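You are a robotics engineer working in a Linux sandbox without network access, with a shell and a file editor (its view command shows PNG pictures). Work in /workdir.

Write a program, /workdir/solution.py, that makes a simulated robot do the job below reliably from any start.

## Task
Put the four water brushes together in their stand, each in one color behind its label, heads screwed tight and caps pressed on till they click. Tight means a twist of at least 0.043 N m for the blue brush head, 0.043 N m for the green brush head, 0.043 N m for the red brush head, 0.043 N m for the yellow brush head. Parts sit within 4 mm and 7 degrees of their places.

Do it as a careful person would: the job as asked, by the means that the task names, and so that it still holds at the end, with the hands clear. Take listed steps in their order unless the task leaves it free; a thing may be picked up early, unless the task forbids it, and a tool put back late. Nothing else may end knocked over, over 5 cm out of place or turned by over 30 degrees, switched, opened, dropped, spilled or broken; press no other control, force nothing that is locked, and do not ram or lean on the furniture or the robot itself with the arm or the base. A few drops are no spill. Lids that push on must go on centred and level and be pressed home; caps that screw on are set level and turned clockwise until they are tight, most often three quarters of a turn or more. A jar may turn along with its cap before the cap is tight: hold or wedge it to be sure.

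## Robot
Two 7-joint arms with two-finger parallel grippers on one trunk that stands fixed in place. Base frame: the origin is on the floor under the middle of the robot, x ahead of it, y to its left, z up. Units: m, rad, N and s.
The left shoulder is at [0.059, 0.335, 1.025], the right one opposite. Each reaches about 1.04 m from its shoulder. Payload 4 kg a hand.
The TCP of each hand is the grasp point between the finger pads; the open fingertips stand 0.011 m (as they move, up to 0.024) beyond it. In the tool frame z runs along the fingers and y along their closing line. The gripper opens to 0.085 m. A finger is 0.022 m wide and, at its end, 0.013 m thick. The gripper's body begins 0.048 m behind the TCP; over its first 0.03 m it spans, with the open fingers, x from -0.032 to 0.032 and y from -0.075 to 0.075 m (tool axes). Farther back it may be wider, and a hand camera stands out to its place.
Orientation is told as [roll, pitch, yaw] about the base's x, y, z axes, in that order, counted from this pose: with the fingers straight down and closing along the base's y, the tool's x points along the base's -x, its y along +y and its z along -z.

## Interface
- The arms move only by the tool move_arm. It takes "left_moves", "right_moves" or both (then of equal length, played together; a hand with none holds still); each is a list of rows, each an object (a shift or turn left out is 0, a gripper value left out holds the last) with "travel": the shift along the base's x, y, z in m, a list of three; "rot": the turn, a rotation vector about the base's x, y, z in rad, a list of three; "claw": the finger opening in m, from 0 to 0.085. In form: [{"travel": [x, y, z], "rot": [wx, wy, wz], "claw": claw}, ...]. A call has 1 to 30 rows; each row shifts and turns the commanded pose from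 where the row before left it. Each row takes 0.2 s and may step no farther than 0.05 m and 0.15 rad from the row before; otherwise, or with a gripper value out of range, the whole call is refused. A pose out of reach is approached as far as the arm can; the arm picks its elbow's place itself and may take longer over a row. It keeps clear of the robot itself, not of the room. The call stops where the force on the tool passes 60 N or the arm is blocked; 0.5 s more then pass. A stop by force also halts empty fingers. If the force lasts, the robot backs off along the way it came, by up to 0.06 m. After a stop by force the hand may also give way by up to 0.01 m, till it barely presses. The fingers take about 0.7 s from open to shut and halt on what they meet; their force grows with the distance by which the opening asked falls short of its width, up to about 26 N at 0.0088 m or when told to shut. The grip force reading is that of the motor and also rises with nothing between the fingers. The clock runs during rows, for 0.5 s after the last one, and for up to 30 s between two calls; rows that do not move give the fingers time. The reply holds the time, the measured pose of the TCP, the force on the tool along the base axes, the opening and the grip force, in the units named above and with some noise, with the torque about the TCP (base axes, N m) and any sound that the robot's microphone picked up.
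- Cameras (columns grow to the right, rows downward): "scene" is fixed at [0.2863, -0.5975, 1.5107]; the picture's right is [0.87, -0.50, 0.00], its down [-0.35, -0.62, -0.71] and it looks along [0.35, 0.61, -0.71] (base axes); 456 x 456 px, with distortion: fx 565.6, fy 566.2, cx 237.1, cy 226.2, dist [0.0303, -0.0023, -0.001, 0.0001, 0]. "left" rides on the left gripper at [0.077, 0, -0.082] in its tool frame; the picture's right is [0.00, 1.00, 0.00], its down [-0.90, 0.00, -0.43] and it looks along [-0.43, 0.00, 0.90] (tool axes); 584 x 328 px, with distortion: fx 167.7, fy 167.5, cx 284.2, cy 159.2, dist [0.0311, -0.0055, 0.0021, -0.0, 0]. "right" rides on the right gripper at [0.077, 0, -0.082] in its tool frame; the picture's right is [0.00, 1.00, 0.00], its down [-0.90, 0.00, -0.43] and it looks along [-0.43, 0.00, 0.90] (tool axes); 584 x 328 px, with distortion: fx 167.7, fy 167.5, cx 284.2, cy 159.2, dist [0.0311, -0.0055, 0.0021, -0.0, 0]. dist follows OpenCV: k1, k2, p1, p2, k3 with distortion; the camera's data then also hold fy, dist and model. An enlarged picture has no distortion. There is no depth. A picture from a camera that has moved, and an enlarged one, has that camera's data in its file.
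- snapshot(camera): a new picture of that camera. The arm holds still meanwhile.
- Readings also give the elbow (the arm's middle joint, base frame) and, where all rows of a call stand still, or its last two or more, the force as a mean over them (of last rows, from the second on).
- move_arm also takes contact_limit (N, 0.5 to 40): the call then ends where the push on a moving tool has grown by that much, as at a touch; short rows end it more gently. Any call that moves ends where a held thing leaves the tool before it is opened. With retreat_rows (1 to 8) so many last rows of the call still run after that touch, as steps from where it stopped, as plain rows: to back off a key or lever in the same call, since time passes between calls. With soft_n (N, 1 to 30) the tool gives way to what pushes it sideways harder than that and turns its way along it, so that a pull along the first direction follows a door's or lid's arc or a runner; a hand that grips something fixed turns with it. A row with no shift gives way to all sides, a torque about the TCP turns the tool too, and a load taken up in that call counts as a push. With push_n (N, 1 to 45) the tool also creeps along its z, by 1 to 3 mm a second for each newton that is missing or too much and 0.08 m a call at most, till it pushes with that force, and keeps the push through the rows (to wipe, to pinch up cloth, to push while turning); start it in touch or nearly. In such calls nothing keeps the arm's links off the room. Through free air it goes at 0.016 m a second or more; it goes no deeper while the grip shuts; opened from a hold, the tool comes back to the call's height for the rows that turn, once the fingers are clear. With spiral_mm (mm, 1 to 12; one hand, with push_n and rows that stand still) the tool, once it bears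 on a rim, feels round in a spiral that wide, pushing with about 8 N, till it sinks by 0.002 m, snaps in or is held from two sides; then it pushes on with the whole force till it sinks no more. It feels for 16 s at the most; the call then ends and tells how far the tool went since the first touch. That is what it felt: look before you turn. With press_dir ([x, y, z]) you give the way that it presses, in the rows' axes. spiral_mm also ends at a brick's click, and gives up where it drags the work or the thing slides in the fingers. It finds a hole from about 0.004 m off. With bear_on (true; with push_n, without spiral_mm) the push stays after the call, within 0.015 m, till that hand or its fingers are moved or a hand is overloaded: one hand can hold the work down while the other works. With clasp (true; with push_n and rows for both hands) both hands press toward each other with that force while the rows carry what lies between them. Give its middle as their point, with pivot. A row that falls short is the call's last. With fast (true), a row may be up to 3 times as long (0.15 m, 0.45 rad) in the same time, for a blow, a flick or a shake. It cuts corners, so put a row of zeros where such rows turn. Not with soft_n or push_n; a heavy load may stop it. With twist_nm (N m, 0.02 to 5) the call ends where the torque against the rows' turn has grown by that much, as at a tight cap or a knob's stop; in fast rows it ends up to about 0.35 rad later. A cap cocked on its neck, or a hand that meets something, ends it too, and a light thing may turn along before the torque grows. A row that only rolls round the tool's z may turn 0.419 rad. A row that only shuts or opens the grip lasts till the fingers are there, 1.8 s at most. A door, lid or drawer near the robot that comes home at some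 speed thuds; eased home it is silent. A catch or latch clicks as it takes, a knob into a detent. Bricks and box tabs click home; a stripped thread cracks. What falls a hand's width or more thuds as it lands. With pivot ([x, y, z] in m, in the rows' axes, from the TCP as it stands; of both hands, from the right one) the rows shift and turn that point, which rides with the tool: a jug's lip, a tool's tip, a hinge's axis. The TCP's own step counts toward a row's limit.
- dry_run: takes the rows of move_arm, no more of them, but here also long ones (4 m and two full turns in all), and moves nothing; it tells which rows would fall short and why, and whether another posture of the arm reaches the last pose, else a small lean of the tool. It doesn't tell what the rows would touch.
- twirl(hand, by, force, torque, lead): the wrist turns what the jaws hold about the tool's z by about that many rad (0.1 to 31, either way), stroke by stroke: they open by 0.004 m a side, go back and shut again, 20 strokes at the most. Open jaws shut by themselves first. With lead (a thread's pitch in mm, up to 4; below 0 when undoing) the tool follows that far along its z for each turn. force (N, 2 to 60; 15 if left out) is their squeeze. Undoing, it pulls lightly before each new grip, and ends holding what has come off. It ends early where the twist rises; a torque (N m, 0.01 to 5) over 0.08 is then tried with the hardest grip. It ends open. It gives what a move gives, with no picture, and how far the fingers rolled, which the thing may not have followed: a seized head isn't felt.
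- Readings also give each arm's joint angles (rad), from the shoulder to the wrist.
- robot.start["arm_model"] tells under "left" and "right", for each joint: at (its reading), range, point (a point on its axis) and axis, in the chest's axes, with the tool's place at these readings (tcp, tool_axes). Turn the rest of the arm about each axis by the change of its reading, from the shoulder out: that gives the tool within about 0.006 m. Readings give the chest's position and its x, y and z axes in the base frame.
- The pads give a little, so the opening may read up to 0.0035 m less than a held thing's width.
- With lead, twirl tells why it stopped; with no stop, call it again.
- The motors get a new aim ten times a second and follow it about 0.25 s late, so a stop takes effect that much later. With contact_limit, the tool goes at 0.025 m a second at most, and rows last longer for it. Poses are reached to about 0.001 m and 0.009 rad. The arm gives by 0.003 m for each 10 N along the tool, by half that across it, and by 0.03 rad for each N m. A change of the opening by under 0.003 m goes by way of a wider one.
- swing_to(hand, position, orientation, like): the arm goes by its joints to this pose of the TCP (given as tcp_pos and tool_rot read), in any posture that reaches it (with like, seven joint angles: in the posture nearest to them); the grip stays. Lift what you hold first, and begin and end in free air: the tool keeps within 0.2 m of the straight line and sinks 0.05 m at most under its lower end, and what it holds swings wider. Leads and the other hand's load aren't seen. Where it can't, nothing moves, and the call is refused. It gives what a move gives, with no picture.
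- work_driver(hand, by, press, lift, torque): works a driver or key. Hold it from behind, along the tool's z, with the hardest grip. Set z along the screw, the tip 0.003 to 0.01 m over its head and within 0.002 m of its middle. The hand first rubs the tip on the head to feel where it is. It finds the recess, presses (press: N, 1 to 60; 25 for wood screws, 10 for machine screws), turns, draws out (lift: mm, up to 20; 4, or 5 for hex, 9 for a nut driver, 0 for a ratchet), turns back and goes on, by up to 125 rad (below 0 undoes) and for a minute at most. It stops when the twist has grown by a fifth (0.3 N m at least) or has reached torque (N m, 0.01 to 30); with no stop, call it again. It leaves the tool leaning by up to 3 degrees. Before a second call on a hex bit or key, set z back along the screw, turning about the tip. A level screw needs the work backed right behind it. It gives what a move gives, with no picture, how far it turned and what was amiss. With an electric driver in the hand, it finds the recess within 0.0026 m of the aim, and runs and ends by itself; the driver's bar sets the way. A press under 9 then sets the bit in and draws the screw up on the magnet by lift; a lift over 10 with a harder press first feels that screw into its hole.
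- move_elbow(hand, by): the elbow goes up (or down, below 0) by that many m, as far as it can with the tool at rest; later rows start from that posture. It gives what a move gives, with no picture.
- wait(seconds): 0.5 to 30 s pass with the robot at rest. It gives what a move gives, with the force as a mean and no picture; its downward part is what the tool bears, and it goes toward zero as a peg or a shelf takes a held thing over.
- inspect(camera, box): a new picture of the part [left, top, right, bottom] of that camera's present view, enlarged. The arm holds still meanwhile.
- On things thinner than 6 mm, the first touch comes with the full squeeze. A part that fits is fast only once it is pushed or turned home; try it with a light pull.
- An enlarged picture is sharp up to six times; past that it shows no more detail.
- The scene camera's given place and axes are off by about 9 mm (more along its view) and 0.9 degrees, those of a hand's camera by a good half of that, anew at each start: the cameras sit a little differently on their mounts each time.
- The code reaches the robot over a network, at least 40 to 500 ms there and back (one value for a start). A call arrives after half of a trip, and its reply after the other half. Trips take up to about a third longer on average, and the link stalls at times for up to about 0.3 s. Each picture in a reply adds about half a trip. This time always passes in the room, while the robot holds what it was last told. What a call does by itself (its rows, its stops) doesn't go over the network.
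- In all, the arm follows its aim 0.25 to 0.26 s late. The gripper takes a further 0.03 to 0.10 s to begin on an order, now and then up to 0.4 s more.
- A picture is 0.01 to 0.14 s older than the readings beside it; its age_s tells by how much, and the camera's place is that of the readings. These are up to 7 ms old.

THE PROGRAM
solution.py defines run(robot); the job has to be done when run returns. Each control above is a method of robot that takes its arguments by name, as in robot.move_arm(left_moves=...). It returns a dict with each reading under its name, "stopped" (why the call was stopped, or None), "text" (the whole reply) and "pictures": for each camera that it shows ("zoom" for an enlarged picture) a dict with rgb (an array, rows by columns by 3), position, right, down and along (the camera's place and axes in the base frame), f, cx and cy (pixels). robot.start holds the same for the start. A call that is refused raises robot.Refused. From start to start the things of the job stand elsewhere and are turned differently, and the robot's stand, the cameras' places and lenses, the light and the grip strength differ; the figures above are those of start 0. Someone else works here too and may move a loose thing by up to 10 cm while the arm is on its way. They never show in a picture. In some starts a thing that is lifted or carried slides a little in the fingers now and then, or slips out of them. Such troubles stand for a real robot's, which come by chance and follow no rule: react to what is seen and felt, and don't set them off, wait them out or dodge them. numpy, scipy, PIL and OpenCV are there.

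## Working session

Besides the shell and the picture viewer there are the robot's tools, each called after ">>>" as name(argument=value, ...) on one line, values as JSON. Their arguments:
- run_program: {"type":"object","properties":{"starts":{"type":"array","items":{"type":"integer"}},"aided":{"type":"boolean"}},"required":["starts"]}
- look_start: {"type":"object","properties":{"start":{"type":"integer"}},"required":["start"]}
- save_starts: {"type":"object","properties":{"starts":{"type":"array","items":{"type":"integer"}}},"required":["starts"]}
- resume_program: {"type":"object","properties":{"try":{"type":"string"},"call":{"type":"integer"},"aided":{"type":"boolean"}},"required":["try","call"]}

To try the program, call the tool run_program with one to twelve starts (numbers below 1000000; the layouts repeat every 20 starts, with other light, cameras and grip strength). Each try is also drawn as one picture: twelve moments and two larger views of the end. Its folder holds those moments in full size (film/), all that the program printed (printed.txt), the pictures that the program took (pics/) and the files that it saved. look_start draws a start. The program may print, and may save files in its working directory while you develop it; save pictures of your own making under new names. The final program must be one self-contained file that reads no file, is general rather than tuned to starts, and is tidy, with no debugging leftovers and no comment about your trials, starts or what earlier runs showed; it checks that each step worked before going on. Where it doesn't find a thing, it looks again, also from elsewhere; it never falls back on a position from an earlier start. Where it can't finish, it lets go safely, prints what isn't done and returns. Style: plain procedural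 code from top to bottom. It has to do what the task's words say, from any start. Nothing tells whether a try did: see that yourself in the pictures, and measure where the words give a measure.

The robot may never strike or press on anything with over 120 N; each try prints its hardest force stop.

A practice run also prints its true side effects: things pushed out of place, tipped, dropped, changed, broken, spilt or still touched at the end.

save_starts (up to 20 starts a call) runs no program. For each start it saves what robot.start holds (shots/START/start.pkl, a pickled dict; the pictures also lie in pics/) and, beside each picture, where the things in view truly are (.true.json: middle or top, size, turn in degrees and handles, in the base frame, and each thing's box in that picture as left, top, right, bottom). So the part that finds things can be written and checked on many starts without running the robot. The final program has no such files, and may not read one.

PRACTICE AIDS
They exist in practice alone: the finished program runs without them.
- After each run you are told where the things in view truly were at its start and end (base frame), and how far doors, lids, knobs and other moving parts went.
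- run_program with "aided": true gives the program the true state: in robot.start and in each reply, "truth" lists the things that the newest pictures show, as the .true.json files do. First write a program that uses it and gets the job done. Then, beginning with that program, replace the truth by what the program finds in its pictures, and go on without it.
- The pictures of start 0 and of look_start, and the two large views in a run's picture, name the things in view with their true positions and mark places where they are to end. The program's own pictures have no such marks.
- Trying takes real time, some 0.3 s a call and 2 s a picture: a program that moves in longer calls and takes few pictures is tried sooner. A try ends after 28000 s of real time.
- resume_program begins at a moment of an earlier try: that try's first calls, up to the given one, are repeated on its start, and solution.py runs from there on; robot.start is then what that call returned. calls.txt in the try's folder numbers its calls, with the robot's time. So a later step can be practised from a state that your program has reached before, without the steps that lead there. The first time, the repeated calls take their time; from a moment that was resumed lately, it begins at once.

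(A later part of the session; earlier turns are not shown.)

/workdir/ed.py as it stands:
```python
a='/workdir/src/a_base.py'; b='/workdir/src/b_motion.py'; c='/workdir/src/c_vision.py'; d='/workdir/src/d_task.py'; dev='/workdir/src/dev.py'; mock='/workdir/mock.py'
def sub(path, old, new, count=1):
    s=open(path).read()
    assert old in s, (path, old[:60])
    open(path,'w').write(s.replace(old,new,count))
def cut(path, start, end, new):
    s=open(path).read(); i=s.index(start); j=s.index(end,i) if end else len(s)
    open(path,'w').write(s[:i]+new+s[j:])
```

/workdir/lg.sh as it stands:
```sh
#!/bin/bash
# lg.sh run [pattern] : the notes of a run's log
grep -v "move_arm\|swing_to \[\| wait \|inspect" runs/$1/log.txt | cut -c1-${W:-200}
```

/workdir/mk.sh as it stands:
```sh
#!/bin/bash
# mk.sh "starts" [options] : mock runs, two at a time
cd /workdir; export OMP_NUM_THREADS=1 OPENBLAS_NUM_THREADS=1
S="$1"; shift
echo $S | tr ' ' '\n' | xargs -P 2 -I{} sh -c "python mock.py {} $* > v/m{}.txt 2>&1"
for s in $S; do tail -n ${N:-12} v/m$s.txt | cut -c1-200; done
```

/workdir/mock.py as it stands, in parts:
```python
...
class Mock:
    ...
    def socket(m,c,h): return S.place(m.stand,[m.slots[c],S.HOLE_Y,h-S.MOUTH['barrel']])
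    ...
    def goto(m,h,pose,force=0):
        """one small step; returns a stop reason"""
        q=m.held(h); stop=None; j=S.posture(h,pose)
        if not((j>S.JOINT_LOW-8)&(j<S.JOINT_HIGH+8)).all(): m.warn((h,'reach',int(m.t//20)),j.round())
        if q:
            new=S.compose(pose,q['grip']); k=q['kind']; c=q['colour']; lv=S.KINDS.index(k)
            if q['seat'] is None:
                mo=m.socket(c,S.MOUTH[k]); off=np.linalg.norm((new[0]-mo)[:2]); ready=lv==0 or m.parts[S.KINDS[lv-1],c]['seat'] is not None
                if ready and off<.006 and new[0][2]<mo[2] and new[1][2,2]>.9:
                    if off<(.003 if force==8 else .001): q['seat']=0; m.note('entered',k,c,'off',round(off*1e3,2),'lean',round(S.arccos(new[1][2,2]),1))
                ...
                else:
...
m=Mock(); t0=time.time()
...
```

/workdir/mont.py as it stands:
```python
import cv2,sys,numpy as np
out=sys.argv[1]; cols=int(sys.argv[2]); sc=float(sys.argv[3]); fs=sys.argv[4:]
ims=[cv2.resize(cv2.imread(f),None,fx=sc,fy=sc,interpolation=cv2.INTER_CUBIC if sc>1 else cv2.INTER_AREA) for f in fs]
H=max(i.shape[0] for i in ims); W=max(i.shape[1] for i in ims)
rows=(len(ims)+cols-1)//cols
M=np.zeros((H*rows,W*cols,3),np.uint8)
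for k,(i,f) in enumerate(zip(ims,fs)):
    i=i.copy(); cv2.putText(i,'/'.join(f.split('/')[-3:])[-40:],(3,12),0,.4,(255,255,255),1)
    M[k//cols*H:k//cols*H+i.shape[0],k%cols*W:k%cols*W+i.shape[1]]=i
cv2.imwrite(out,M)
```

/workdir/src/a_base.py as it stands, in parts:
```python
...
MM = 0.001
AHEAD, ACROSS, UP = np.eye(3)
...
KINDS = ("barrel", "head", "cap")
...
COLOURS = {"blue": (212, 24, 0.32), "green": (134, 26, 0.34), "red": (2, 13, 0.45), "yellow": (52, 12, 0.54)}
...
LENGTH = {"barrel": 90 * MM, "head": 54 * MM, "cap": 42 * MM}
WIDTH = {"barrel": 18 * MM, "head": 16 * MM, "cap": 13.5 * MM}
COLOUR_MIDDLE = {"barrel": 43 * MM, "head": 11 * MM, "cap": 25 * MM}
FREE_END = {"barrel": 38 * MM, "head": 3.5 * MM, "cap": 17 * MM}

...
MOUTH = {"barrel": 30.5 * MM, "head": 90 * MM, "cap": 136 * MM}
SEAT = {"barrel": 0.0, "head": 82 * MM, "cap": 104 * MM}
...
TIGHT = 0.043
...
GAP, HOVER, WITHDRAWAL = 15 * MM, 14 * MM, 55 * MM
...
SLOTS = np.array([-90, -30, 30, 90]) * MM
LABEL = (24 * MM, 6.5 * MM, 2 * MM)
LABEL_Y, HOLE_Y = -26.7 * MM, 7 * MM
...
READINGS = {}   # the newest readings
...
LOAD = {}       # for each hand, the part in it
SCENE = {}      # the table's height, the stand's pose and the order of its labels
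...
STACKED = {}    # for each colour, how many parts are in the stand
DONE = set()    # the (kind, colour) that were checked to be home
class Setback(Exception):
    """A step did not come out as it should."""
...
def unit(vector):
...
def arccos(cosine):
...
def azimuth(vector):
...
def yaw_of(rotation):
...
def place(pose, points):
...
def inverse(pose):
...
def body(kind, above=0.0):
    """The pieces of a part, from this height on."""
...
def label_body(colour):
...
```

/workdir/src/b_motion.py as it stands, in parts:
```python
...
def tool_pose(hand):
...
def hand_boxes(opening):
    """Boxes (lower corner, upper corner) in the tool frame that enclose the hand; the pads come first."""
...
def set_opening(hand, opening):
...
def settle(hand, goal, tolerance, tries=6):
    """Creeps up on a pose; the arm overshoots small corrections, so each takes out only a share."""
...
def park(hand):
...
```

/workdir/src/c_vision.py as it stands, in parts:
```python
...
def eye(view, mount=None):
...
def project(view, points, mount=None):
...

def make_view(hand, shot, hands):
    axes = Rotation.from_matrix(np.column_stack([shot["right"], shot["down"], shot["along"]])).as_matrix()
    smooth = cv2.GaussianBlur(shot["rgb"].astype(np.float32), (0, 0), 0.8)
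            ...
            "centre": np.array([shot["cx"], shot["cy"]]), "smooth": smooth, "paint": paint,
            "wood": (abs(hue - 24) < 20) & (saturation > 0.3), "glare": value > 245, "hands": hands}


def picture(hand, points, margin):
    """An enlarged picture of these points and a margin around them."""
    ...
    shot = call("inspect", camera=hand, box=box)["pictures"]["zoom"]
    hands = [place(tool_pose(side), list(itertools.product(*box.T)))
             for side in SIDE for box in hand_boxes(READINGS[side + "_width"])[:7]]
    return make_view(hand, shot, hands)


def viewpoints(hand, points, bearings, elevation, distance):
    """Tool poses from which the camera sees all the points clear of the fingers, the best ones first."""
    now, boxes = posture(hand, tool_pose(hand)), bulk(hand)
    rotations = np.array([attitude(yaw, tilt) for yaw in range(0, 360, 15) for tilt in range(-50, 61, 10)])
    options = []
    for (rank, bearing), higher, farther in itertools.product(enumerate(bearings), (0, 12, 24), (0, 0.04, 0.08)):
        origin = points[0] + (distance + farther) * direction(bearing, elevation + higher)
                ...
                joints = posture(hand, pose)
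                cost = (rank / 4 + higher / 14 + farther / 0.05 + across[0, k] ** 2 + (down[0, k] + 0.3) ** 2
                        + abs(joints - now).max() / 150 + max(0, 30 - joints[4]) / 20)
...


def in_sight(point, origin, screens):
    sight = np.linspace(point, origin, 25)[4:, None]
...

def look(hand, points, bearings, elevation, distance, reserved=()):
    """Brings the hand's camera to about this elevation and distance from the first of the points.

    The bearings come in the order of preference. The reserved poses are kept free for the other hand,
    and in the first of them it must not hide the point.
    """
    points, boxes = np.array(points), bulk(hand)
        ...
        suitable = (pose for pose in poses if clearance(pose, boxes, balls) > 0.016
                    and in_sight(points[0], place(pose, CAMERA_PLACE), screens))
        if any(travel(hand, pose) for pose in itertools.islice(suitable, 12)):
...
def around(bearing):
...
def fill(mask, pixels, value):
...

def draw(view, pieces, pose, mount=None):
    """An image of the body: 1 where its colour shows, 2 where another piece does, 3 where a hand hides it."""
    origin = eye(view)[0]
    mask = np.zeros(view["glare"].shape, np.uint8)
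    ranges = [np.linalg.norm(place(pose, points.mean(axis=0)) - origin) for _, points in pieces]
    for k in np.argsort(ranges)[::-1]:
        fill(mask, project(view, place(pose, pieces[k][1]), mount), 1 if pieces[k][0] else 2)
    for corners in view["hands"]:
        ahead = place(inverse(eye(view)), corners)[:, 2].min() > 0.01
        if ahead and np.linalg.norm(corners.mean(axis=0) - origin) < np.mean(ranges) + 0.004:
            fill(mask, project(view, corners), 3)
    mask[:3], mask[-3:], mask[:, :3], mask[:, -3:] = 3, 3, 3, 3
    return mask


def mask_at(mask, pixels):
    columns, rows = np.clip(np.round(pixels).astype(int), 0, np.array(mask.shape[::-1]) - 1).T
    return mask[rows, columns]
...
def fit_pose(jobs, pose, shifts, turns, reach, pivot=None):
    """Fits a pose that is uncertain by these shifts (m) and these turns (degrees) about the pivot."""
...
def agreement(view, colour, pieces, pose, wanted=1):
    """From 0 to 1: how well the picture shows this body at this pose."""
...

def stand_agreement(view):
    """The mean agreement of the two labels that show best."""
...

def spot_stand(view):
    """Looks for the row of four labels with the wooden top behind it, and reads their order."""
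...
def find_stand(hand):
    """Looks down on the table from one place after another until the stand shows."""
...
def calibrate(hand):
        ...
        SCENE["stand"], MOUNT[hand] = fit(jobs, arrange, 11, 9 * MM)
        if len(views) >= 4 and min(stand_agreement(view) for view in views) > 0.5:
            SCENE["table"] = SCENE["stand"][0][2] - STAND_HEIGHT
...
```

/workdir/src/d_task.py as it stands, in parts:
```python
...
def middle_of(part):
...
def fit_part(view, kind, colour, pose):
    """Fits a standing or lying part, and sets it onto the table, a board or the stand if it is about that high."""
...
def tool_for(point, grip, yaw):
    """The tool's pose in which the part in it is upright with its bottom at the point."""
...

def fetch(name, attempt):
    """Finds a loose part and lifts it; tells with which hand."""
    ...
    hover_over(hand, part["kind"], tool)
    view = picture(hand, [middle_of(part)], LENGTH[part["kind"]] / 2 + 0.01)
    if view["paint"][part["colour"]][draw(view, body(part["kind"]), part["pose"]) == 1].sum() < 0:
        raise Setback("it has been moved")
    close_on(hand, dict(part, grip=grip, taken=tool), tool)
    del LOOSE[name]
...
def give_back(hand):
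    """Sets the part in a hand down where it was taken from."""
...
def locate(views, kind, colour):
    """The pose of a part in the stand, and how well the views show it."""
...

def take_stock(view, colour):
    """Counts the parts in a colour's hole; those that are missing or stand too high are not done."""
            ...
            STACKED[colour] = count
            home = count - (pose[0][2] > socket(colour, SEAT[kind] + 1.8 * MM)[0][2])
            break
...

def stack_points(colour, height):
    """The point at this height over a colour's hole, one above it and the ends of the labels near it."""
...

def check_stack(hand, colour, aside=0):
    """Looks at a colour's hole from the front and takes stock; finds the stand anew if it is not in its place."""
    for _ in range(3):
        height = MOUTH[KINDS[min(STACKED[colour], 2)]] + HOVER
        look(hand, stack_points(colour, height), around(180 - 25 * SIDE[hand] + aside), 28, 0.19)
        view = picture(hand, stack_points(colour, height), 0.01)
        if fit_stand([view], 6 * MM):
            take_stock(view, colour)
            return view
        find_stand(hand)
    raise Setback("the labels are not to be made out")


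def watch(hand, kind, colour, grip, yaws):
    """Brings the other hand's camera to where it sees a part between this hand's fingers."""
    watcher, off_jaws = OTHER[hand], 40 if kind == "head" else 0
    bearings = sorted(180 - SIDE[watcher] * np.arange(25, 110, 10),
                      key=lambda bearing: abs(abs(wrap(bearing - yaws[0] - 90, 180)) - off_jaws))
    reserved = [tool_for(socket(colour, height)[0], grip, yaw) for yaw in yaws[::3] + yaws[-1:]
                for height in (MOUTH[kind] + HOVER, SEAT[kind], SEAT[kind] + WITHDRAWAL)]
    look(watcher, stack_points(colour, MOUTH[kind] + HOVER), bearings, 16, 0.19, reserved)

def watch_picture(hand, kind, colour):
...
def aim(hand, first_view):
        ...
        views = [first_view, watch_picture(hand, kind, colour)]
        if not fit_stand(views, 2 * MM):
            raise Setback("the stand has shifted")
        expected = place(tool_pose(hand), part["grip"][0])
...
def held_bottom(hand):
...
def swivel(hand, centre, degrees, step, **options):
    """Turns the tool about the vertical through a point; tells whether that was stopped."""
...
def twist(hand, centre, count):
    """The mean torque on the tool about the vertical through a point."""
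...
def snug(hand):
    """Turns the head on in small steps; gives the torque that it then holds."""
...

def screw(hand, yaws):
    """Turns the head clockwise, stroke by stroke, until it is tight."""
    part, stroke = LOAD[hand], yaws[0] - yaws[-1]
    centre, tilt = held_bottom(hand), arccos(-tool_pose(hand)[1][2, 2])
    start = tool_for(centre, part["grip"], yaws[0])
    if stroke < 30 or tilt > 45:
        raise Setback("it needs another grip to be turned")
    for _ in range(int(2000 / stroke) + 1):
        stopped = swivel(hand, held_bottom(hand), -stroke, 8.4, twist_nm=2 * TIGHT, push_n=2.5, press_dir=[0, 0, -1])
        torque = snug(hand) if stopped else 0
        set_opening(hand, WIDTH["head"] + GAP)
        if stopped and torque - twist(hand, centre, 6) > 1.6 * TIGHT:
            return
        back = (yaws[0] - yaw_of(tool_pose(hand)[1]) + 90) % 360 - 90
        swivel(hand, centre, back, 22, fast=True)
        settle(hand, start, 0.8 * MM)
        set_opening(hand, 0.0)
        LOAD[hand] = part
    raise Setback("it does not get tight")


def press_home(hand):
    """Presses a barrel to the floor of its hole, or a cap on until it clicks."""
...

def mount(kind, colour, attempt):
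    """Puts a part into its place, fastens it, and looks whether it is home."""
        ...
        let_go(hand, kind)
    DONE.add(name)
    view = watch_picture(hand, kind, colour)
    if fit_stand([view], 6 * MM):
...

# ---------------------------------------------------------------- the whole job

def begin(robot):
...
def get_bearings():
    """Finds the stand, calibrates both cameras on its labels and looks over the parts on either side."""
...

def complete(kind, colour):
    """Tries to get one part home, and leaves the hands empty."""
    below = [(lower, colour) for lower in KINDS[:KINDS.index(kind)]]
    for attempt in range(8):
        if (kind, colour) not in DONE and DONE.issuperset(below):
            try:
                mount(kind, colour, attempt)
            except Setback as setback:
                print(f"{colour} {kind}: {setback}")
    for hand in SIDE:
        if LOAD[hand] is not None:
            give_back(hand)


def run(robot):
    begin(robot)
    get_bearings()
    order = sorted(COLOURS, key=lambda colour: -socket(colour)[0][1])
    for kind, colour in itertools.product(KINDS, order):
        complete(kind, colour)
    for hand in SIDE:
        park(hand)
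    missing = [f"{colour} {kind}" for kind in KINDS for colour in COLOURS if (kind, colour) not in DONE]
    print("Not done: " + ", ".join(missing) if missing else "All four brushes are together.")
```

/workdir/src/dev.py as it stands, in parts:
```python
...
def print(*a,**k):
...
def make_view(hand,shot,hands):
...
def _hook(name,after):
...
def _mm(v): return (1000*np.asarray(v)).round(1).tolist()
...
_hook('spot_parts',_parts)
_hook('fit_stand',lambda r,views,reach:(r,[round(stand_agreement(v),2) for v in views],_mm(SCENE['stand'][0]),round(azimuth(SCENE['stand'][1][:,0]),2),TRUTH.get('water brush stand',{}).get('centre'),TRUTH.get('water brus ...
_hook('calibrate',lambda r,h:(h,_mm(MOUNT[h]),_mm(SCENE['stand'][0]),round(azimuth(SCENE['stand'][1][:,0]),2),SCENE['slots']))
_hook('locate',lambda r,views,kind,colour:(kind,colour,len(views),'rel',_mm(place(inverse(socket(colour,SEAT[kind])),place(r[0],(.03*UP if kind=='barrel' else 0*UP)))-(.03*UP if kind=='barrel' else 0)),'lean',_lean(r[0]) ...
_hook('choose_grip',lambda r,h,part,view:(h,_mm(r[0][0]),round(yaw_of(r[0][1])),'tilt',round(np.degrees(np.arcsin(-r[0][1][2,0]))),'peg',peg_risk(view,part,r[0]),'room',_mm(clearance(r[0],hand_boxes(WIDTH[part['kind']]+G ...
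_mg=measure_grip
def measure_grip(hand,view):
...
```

View /workdir/v/a.png

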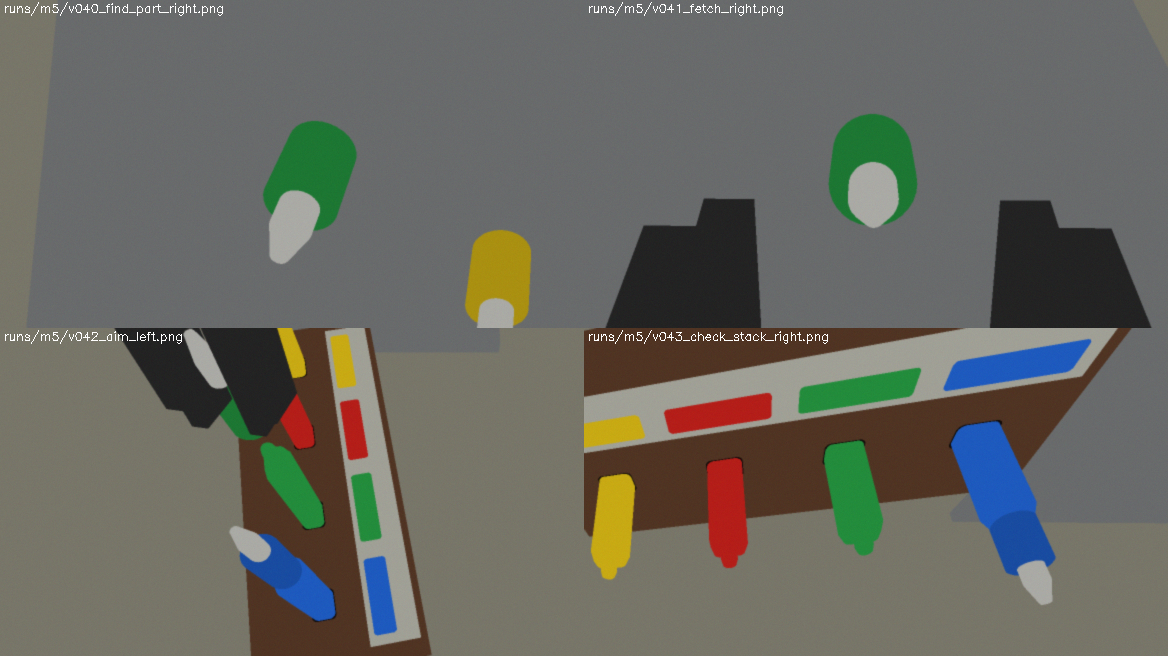

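```bash
cd /workdir && python - <<'EOF'
from ed import *
sub(a,'"head": 3.5 * MM, "cap": 17','"head": 7.5 * MM, "cap": 17')
sub(c,'(0, 12, 24), (0, 0.04, 0.08))','(0, 10, 20), (0, 0.04, 0.08))')
sub(c,'higher / 14','higher / 8')
sub(d,'40 if kind == "head" else 0','30 if kind == "head" else 0')
sub(d,'bearings, 16, 0.19, reserved)','bearings, 16 if kind == "barrel" else 11, 0.19, reserved)')
sub(d,'SEAT[kind] + 1.8 * MM','SEAT[kind] + 3.5 * MM')
cut(d,'def screw(','def press_home(','''def screw(hand, yaws):
    """Turns the head clockwise, stroke by stroke, until it is tight."""
    part, stroke = LOAD[hand], yaws[0] - yaws[-1]
    axis, tilt = held_bottom(hand), arccos(-tool_pose(hand)[1][2, 2])
    if stroke < 30 or tilt > 45:
        raise Setback("it needs another grip to be turned")
    for _ in range(int(2000 / stroke) + 1):
        stopped = swivel(hand, held_bottom(hand), -stroke, 8.4, twist_nm=2 * TIGHT, push_n=2.5, press_dir=[0, 0, -1])
        torque = snug(hand) if stopped else 0
        axis[2] = max(held_bottom(hand)[2], socket(part["colour"], SEAT["head"])[0][2])
        set_opening(hand, WIDTH["head"] + GAP)
        if stopped and torque - twist(hand, axis, 6) > 1.6 * TIGHT:
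            return
        swivel(hand, axis, (yaws[0] - yaw_of(tool_pose(hand)[1]) + 90) % 360 - 90, 22, fast=True)
        settle(hand, tool_for(axis, part["grip"], yaws[0]), 0.8 * MM)
        set_opening(hand, 0.0)
        LOAD[hand] = part
    raise Setback("it does not get tight")


''')
EOF
./build.sh d_task.py dev.py; ./mk.sh "5 7 11 0"
```

```text
[1105.9] red cap: the head is not to be made out
[1122.7] red cap: the head is not to be made out
[1139.7] red cap: the head is not to be made out
[1139.7] ABORT too many setbacks
MOCK 5 home 10 sim 1140 s cpu 113 s calls 658 pics 71
COLLISION 2 ('right', 'reach', 0) [  -4.    5.   94.   -0.   81. -176.]
[ 842.9] yellow head: the stand has shifted
[ 866.2] yellow head: the stand has shifted
[ 885.1] yellow head: the stand has shifted
[ 885.1] ABORT too many setbacks
MOCK 7 home 7 sim 885 s cpu 100 s calls 453 pics 60
COLLISION 2 ('right', 'reach', 0) [  4.  11.  81.   0.  88. 176.]
[1025.4] green cap: the head is not to be made out
[1040.8] green cap: the head is not to be made out
[1055.2] green cap: the head is not to be made out
[1055.2] ABORT too many setbacks
MOCK 11 home 9 sim 1056 s cpu 102 s calls 589 pics 68
[1011.2] green cap: the stand has shifted
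[1033.3] green cap: the stand has shifted
[1059.0] green cap: the stand has shifted
[1059.0] ABORT too many setbacks
MOCK 0 home 10 sim 1059 s cpu 98 s calls 581 pics 71
```

```bash
cd /workdir && for m in m5 m7 m11 m0; do W=170 ./lg.sh $m | tail -n 8 | head -5; done; python mont.py v/a.png 2 1 $(for m in m5 m7 m11 m0; do ls runs/$m/v*.png | tail -2; done)
```

```text
[1130.5]    # locate (0.3s) ('head', 'red', 1, 'rel', [0.7, -3.4, 3.1], 'lean', [-1.7, -0.6], 'score 0.76')
[1139.7]    VIEW v071_aim_left skew [0.0, 0.0, 0.0]
[1139.7]    # fit_stand (0.5s) (np.True_, [np.float32(1.0), np.float32(0.97)], [691.0, -5.0, 802.5], np.float64(-79.05), [0.691, -0.005, 0.8025], np.float64(-79.0))
[1139.7]    # measure_grip cap red shift [-0.0, 0.0, -0.0] turn -0.1 score 0.96 bottom [703.5, -33.1, 922.0] true ([0.7036, -0.0331, 0.9433], 0, 0, 0)
[1139.7]    # locate (0.6s) ('head', 'red', 2, 'rel', [-0.0, -0.1, -0.1], 'lean', [-0.0, -0.0], 'score 0.11')
[ 874.7]    # locate (0.4s) ('cap', 'yellow', 1, 'rel', [0.0, 0.0, 0.0], 'lean', [0.0, 0.0], 'score 0.00')
[ 874.7]    # locate (0.3s) ('head', 'yellow', 1, 'rel', [0.9, -3.1, -7.7], 'lean', [-1.8, -0.2], 'score 0.13')
[ 874.7]    # locate (0.3s) ('barrel', 'yellow', 1, 'rel', [-0.0, -0.9, 0.9], 'lean', [-0.4, -0.0], 'score 0.89')
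[ 885.1]    VIEW v060_aim_left skew [0.0, 0.0, 0.0]
[ 885.1]    # fit_stand (0.5s) (np.False_, [np.float32(0.98), np.float32(0.22)], [466.0, -39.1, 802.5], np.float64(-94.01), [0.466, -0.039, 0.8025], np.float64(-94.0))
[1048.1]    # locate (0.2s) ('head', 'green', 1, 'rel', [0.7, -1.5, 2.0], 'lean', [-0.9, -0.1], 'score 0.78')
[1055.2]    VIEW v068_aim_left skew [0.0, 0.0, 0.0]
[1055.2]    # fit_stand (0.3s) (np.True_, [np.float32(0.98), np.float32(0.98)], [683.1, -2.0, 802.5], np.float64(-102.96), [0.683, -0.002, 0.8025], np.float64(-103.0))
[1055.2]    # measure_grip cap green shift [0.0, -0.0, 0.1] turn 0.2 score 0.87 bottom [696.8, 25.7, 922.0] true ([0.6966, 0.0257, 0.9432], 0, 0, 0)
[1055.2]    # locate (0.4s) ('head', 'green', 2, 'rel', [0.1, -0.1, 0.0], 'lean', [-0.1, 0.0], 'score 0.23')
[1046.5]    # fit_stand (0.1s) (np.True_, [np.float32(0.59)], [628.0, 61.0, 802.5], np.float64(107.01), [0.628, 0.061, 0.8025], np.float64(107.0))
[1046.5]    # locate (0.3s) ('cap', 'green', 1, 'rel', [-1.3, 0.8, -1.7], 'lean', [-0.2, -0.7], 'score 0.01')
[1046.5]    # locate (0.2s) ('head', 'green', 1, 'rel', [0.3, 2.5, 2.3], 'lean', [-1.2, -0.2], 'score 0.78')
[1059.0]    VIEW v071_aim_left skew [0.0, 0.0, 0.0]
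[1059.0]    # fit_stand (0.2s) (np.False_, [np.float32(0.59), np.float32(0.35)], [628.0, 61.0, 802.5], np.float64(107.01), [0.628, 0.061, 0.8025], np.float64(107.0))
```

View /workdir/v/a.png

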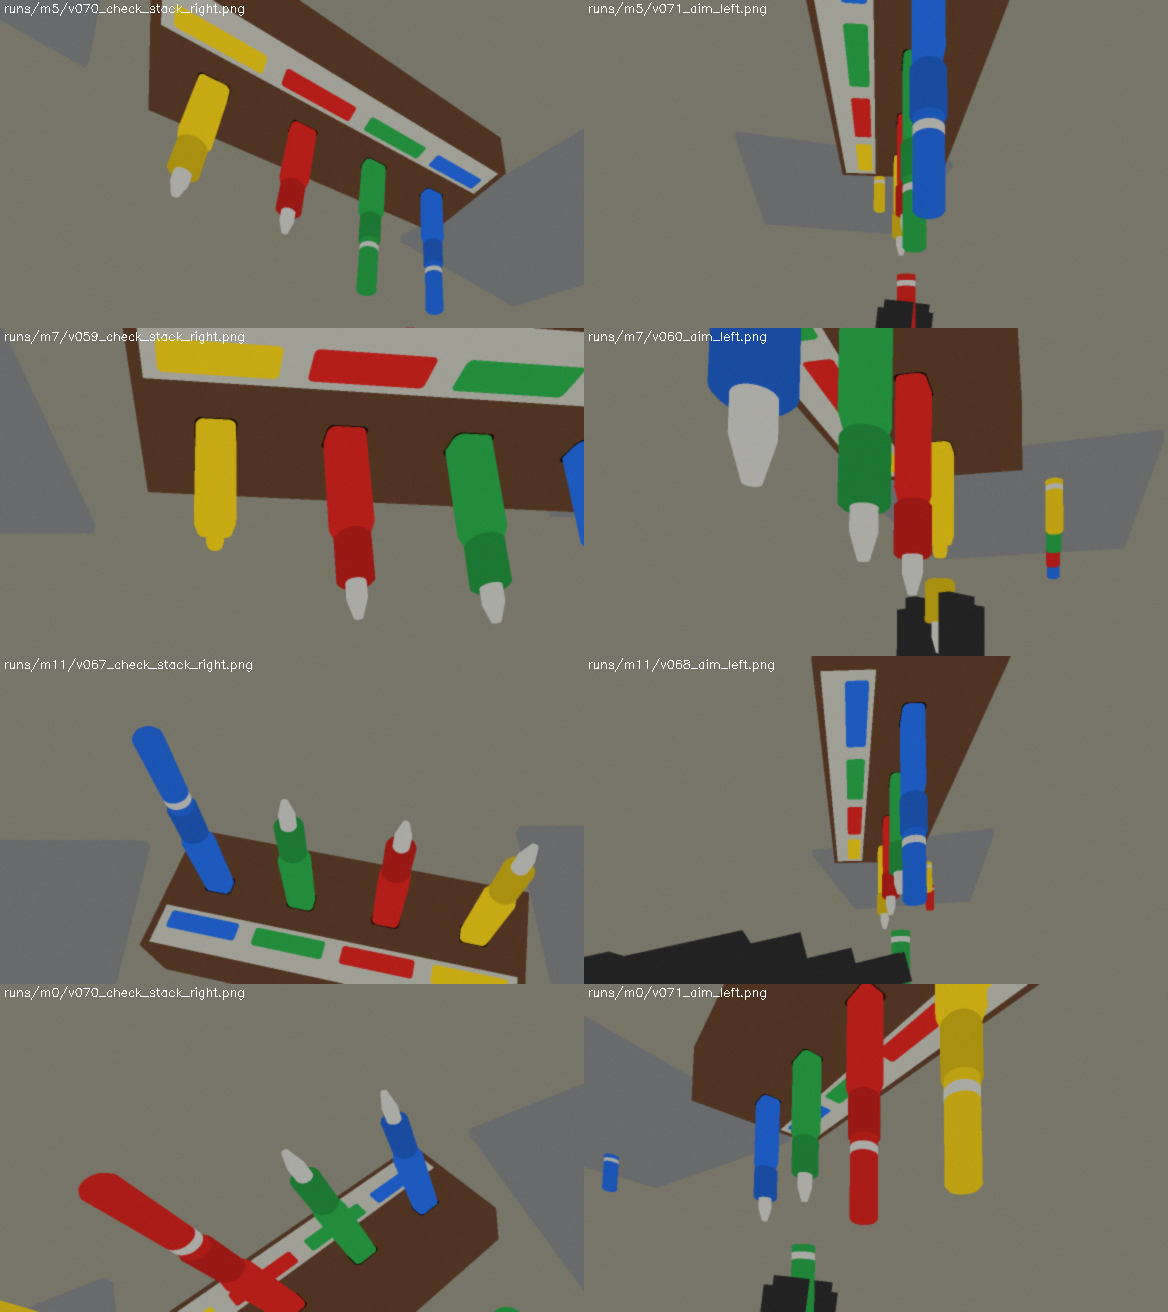

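```bash
cd /workdir && python - <<'EOF'
from ed import *
sub(c,'def make_view(hand, shot, hands):','def make_view(hand, shot, screens):')
sub(c,'"glare": value > 245, "hands": hands}','"glare": value > 245, "screens": screens}')
cut(c,'    hands = [place(tool_pose(side)','def viewpoints(','''    hands = [place(tool_pose(side), list(itertools.product(*box.T)))
             for side in SIDE for box in hand_boxes(READINGS[side + "_width"])[:7]]
    brushes = [place(socket(colour, SEAT[kind]), 1.05 * points) for colour in COLOURS
               for kind in KINDS[:STACKED[colour]] for _, points in body(kind, MOUTH[kind] * (kind == "barrel"))]
    return make_view(hand, shot, (hands, brushes))


''')
cut(c,'def draw(','def mask_at(','''def draw(view, pieces, pose, mount=None):
    """An image of the body: 1 where its colour shows, 2 where another piece does, 3 where it is hidden."""
    origin = eye(view)[0]
    mask = np.zeros(view["glare"].shape, np.uint8)
    rays = np.array([place(pose, points.mean(axis=0)) - origin for _, points in pieces])
    for k in np.argsort(-np.linalg.norm(rays, axis=1)):
        fill(mask, project(view, place(pose, pieces[k][1]), mount), 1 if pieces[k][0] else 2)
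    for screens, axes, margin in zip(view["screens"], (3, 2), (4 * MM, -8 * MM)):
        for corners in screens:
            behind = np.linalg.norm((corners.mean(axis=0) - origin)[:axes]) - np.linalg.norm(rays.mean(axis=0)[:axes])
            if behind < margin and place(inverse(eye(view)), corners)[:, 2].min() > 0.01:
                fill(mask, project(view, corners), 3)
    mask[:3], mask[-3:], mask[:, :3], mask[:, -3:] = 3, 3, 3, 3
    return mask


''')
sub(c,'''    """Brings the hand's camera to about this elevation and distance from the first of the points.

    The bearings come in the order of preference. The reserved poses are kept free for the other hand,
    and in the first of them it must not hide the point.
''','''    """Brings the hand's camera to about this elevation and distance from the first of the points.

    Nothing may hide the first two points. The bearings come in the order of preference. The reserved
    poses are kept free for the other hand, which will be in the first of them when the picture is taken.
''')
cut(c,'def in_sight(','def look(','''def in_sight(points, origin, screens):
    sight = np.linspace(points, [origin], 25)[4:].reshape(-1, 1, 3)
    return (np.linalg.norm(sight - screens[:, :3], axis=2) - screens[:, 3]).min() > 0.007


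''')
sub(c,'in_sight(points[0], place','in_sight(points[:2], place')
cut(c,'def stand_agreement(','def spot_stand(','''def stand_agreement(view, pose):
    """The mean agreement of the two labels that show best."""
    return np.mean(sorted(agreement(view, colour, label_body(colour), pose) for colour in COLOURS)[-2:])


def fit_stand(views, reach):
    """Corrects the stand's pose if all the views show it about there, and tells whether they do."""
    jobs = [(view, colour, label_body(colour)) for view in views for colour in COLOURS]
    pose = fit_pose(jobs, SCENE["stand"], reach * np.eye(3)[:2], 4 * UP, reach)
    if min(stand_agreement(view, pose) for view in views) < 0.45:
        return False
    SCENE["stand"] = pose
    return True


''')
sub(c,'min(stand_agreement(view) for view in views) > 0.5','min(stand_agreement(view, SCENE["stand"]) for view in views) > 0.5')
cut(d,'def stack_points(','def check_stack(','''def stack_points(colour, kind):
    """Where a part is held over its place, what it goes onto, its top, and the ends of the labels near it."""
    heights = (MOUTH[kind] + HOVER, max(SEAT[kind] - 0.01, MOUTH["barrel"] + HOVER), MOUTH[kind] + HOVER + 0.025)
    slots = [slot for slot in SLOTS if abs(slot - SCENE["slots"][colour]) < 0.07]
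    labels = place(SCENE["stand"], [(slot + end, LABEL_Y, 0) for slot in slots for end in (-LABEL[0], LABEL[0])])
    return [*(socket(colour, height)[0] for height in heights), *labels]


''')
sub(d,'''        height = MOUTH[KINDS[min(STACKED[colour], 2)]] + HOVER
        look(hand, stack_points(colour, height), around(180 - 25 * SIDE[hand] + aside), 28, 0.19)
        view = picture(hand, stack_points(colour, height), 0.01)''','''        points = stack_points(colour, KINDS[min(STACKED[colour], 2)])
        look(hand, points, around(180 - 25 * SIDE[hand] + aside), 26, 0.19)
        view = picture(hand, points, 0.01)''')
sub(d,'stack_points(colour, MOUTH[kind] + HOVER)','stack_points(colour, kind)',2)
sub(d,'''        if not fit_stand(views, 2 * MM):
            raise''','''        if not fit_stand(views, 2 * MM) and kind == "barrel":
            raise''')
sub(d,'''    if fit_stand([view], 6 * MM):
        take_stock(view, colour)
    if name not in DONE:''','''    fit_stand([view], 6 * MM)
    take_stock(view, colour)
    if name not in DONE:''')
sub(dev,'round(stand_agreement(v),2)','round(float(stand_agreement(v,SCENE["stand"])),2)')
sub(dev,"(r,[round(float","(bool(r),[round(float")
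sub(dev,"round(azimuth(SCENE['stand'][1][:,0]),2)","round(float(azimuth(SCENE['stand'][1][:,0])),2)",2)
sub(dev,",SCENE['slots']))",",list(SCENE['slots'])))")
sub(mock,"if not((j>S.JOINT_LOW-8)&(j<S.JOINT_HIGH+8)).all():","if m.t>10 and not((j>S.JOINT_LOW-8)&(j<S.JOINT_HIGH+8)).all():")
EOF
./build.sh d_task.py dev.py; ./mk.sh "5 7 11 0"
```

```text
[1194.7] All four brushes are together.
MOCK 5 home 12 sim 1195 s cpu 118 s calls 679 pics 73
[1172.6] All four brushes are together.
MOCK 7 home 12 sim 1173 s cpu 135 s calls 606 pics 77
[1111.0] All four brushes are together.
MOCK 11 home 12 sim 1111 s cpu 118 s calls 628 pics 75
[1078.8] All four brushes are together.
MOCK 0 home 12 sim 1079 s cpu 110 s calls 598 pics 73
```

```bash
cd /workdir && python - <<'EOF'
from ed import *
cut(d,'def take_stock(','def stack_points(','''def count_parts(view, colour):
    return next((count for count in (3, 2, 1) if locate([view], KINDS[count - 1], colour)[1] > 0.45), 0)


''')
cut(d,'def check_stack(','def watch(','''def check_stack(hand, colour, aside=0):
    """Looks at a colour's hole from the front and counts its parts; a surprise needs a second look to be believed."""
    counts = [STACKED[colour]]
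    for extra in (0, 25, -25, 12, -12):
        points = stack_points(colour, KINDS[min(STACKED[colour], 2)])
        look(hand, points, around(180 - SIDE[hand] * (25 - extra) + aside), 26, 0.19)
        view = picture(hand, points, 0.01)
        if not fit_stand([view], 6 * MM):
            find_stand(hand)
            continue
        counts.append(count_parts(view, colour))
        if counts[-1] in counts[:-1]:
            STACKED[colour] = counts[-1]
            DONE.difference_update((kind, colour) for kind in KINDS[counts[-1]:])
            return view
    raise Setback("the stand is not to be made out")


''')
cut(d,'    DONE.add(name)\n    view = watch_picture','# ---------------------------------------------------------------- the whole job','''    check_home(hand, kind, colour)
    DONE.add(name)


''')
sub(d,'def mount(','''def check_home(hand, kind, colour):
    """Looks whether a part that was let go stands as low as it should."""
    view = watch_picture(hand, kind, colour)
    fit_stand([view], 3 * MM)
    pose, score = locate([view], kind, colour)
    if score < 0.45:
        pose, score = locate([check_stack(hand, colour)], kind, colour)
    if score < 0.45 or pose[0][2] > socket(colour, SEAT[kind] + 3 * MM)[0][2]:
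        raise Setback("it does not look home")


def mount(''')
cut(d,'def complete(',None,'''def complete(kind, colour):
    """Tries to get one part home, and leaves the hands empty."""
    below = [(lower, colour) for lower in KINDS[:KINDS.index(kind)]]
    for attempt in range(8):
        if (kind, colour) not in DONE and DONE.issuperset(below):
            try:
                mount(kind, colour, attempt)
            except Setback as setback:
                print(f"{colour} {kind}: {setback}")
    for hand in SIDE:
        if LOAD[hand] is not None:
            give_back(hand)


def assemble():
    """Mounts all parts, looks the brushes over, and makes up once for what is missing."""
    order = sorted(COLOURS, key=lambda colour: -socket(colour)[0][1])
    for _ in range(2):
        for kind, colour in itertools.product(KINDS, order):
            complete(kind, colour)
        for colour in reversed(order):
            check_stack("right", colour)
        if len(DONE) == len(KINDS) * len(COLOURS):
            return


def clear_away(hand):
    """Puts down what a hand still holds and takes it out of the way."""
    if LOAD[hand] is not None:
        give_back(hand)
    park(hand)


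def run(robot):
    begin(robot)
    try:
        get_bearings()
        assemble()
    except (Setback, robot.Refused) as setback:
        print(f"Stopping: {setback}")
    for hand in SIDE:
        try:
            clear_away(hand)
        except (Setback, robot.Refused) as setback:
            print(f"The {hand} hand stays where it is: {setback}")
    missing = [f"{colour} {kind}" for kind in KINDS for colour in COLOURS if (kind, colour) not in DONE]
    print("Not done: " + ", ".join(missing) if missing else "All four brushes are together.")
''')
sub(d,'''    view = picture(hand, [middle_of(part)], LENGTH[part["kind"]] / 2 + 0.01)
    if view["paint"][part["colour"]][draw(view, body(part["kind"]), part["pose"]) == 1].sum() < 0:
        raise Setback("it has been moved")
''','''    if not still_there(picture(hand, [middle_of(part)], LENGTH[part["kind"]] / 2 + 0.01), part):
        raise Setback("it has been moved")
''')
sub(d,'def fetch(','''def still_there(view, part):
    return view["paint"][part["colour"]][draw(view, body(part["kind"]), part["pose"]) == 1].mean() > 0.1


def fetch(''')
s=open(dev).read()
s=s.replace("_mg=measure_grip","""def _st(r,view,part):
    seen=fit_part(view,part['kind'],part['colour'],part['pose'])
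    return (bool(r),'share %.2f'%view['paint'][part['colour']][draw(view,body(part['kind']),part['pose'])==1].mean(),'agree %.2f'%agreement(view,part['colour'],body(part['kind']),part['pose']),'fit %.2f'%seen['score'],_mm(middle_of(seen)-middle_of(part)),'angle %.0f'%arccos(abs(unit(eye(view)[0]-middle_of(part))@part['pose'][1][:,2])))
_hook('still_there',_st)
_mg=measure_grip""")
open(dev,'w').write(s)
EOF
./build.sh d_task.py dev.py; ./mk.sh "1 18"
```

```text
[1177.7] All four brushes are together.
MOCK 1 home 12 sim 1178 s cpu 99 s calls 628 pics 83
[1073.5] All four brushes are together.
MOCK 18 home 12 sim 1073 s cpu 90 s calls 579 pics 77
```

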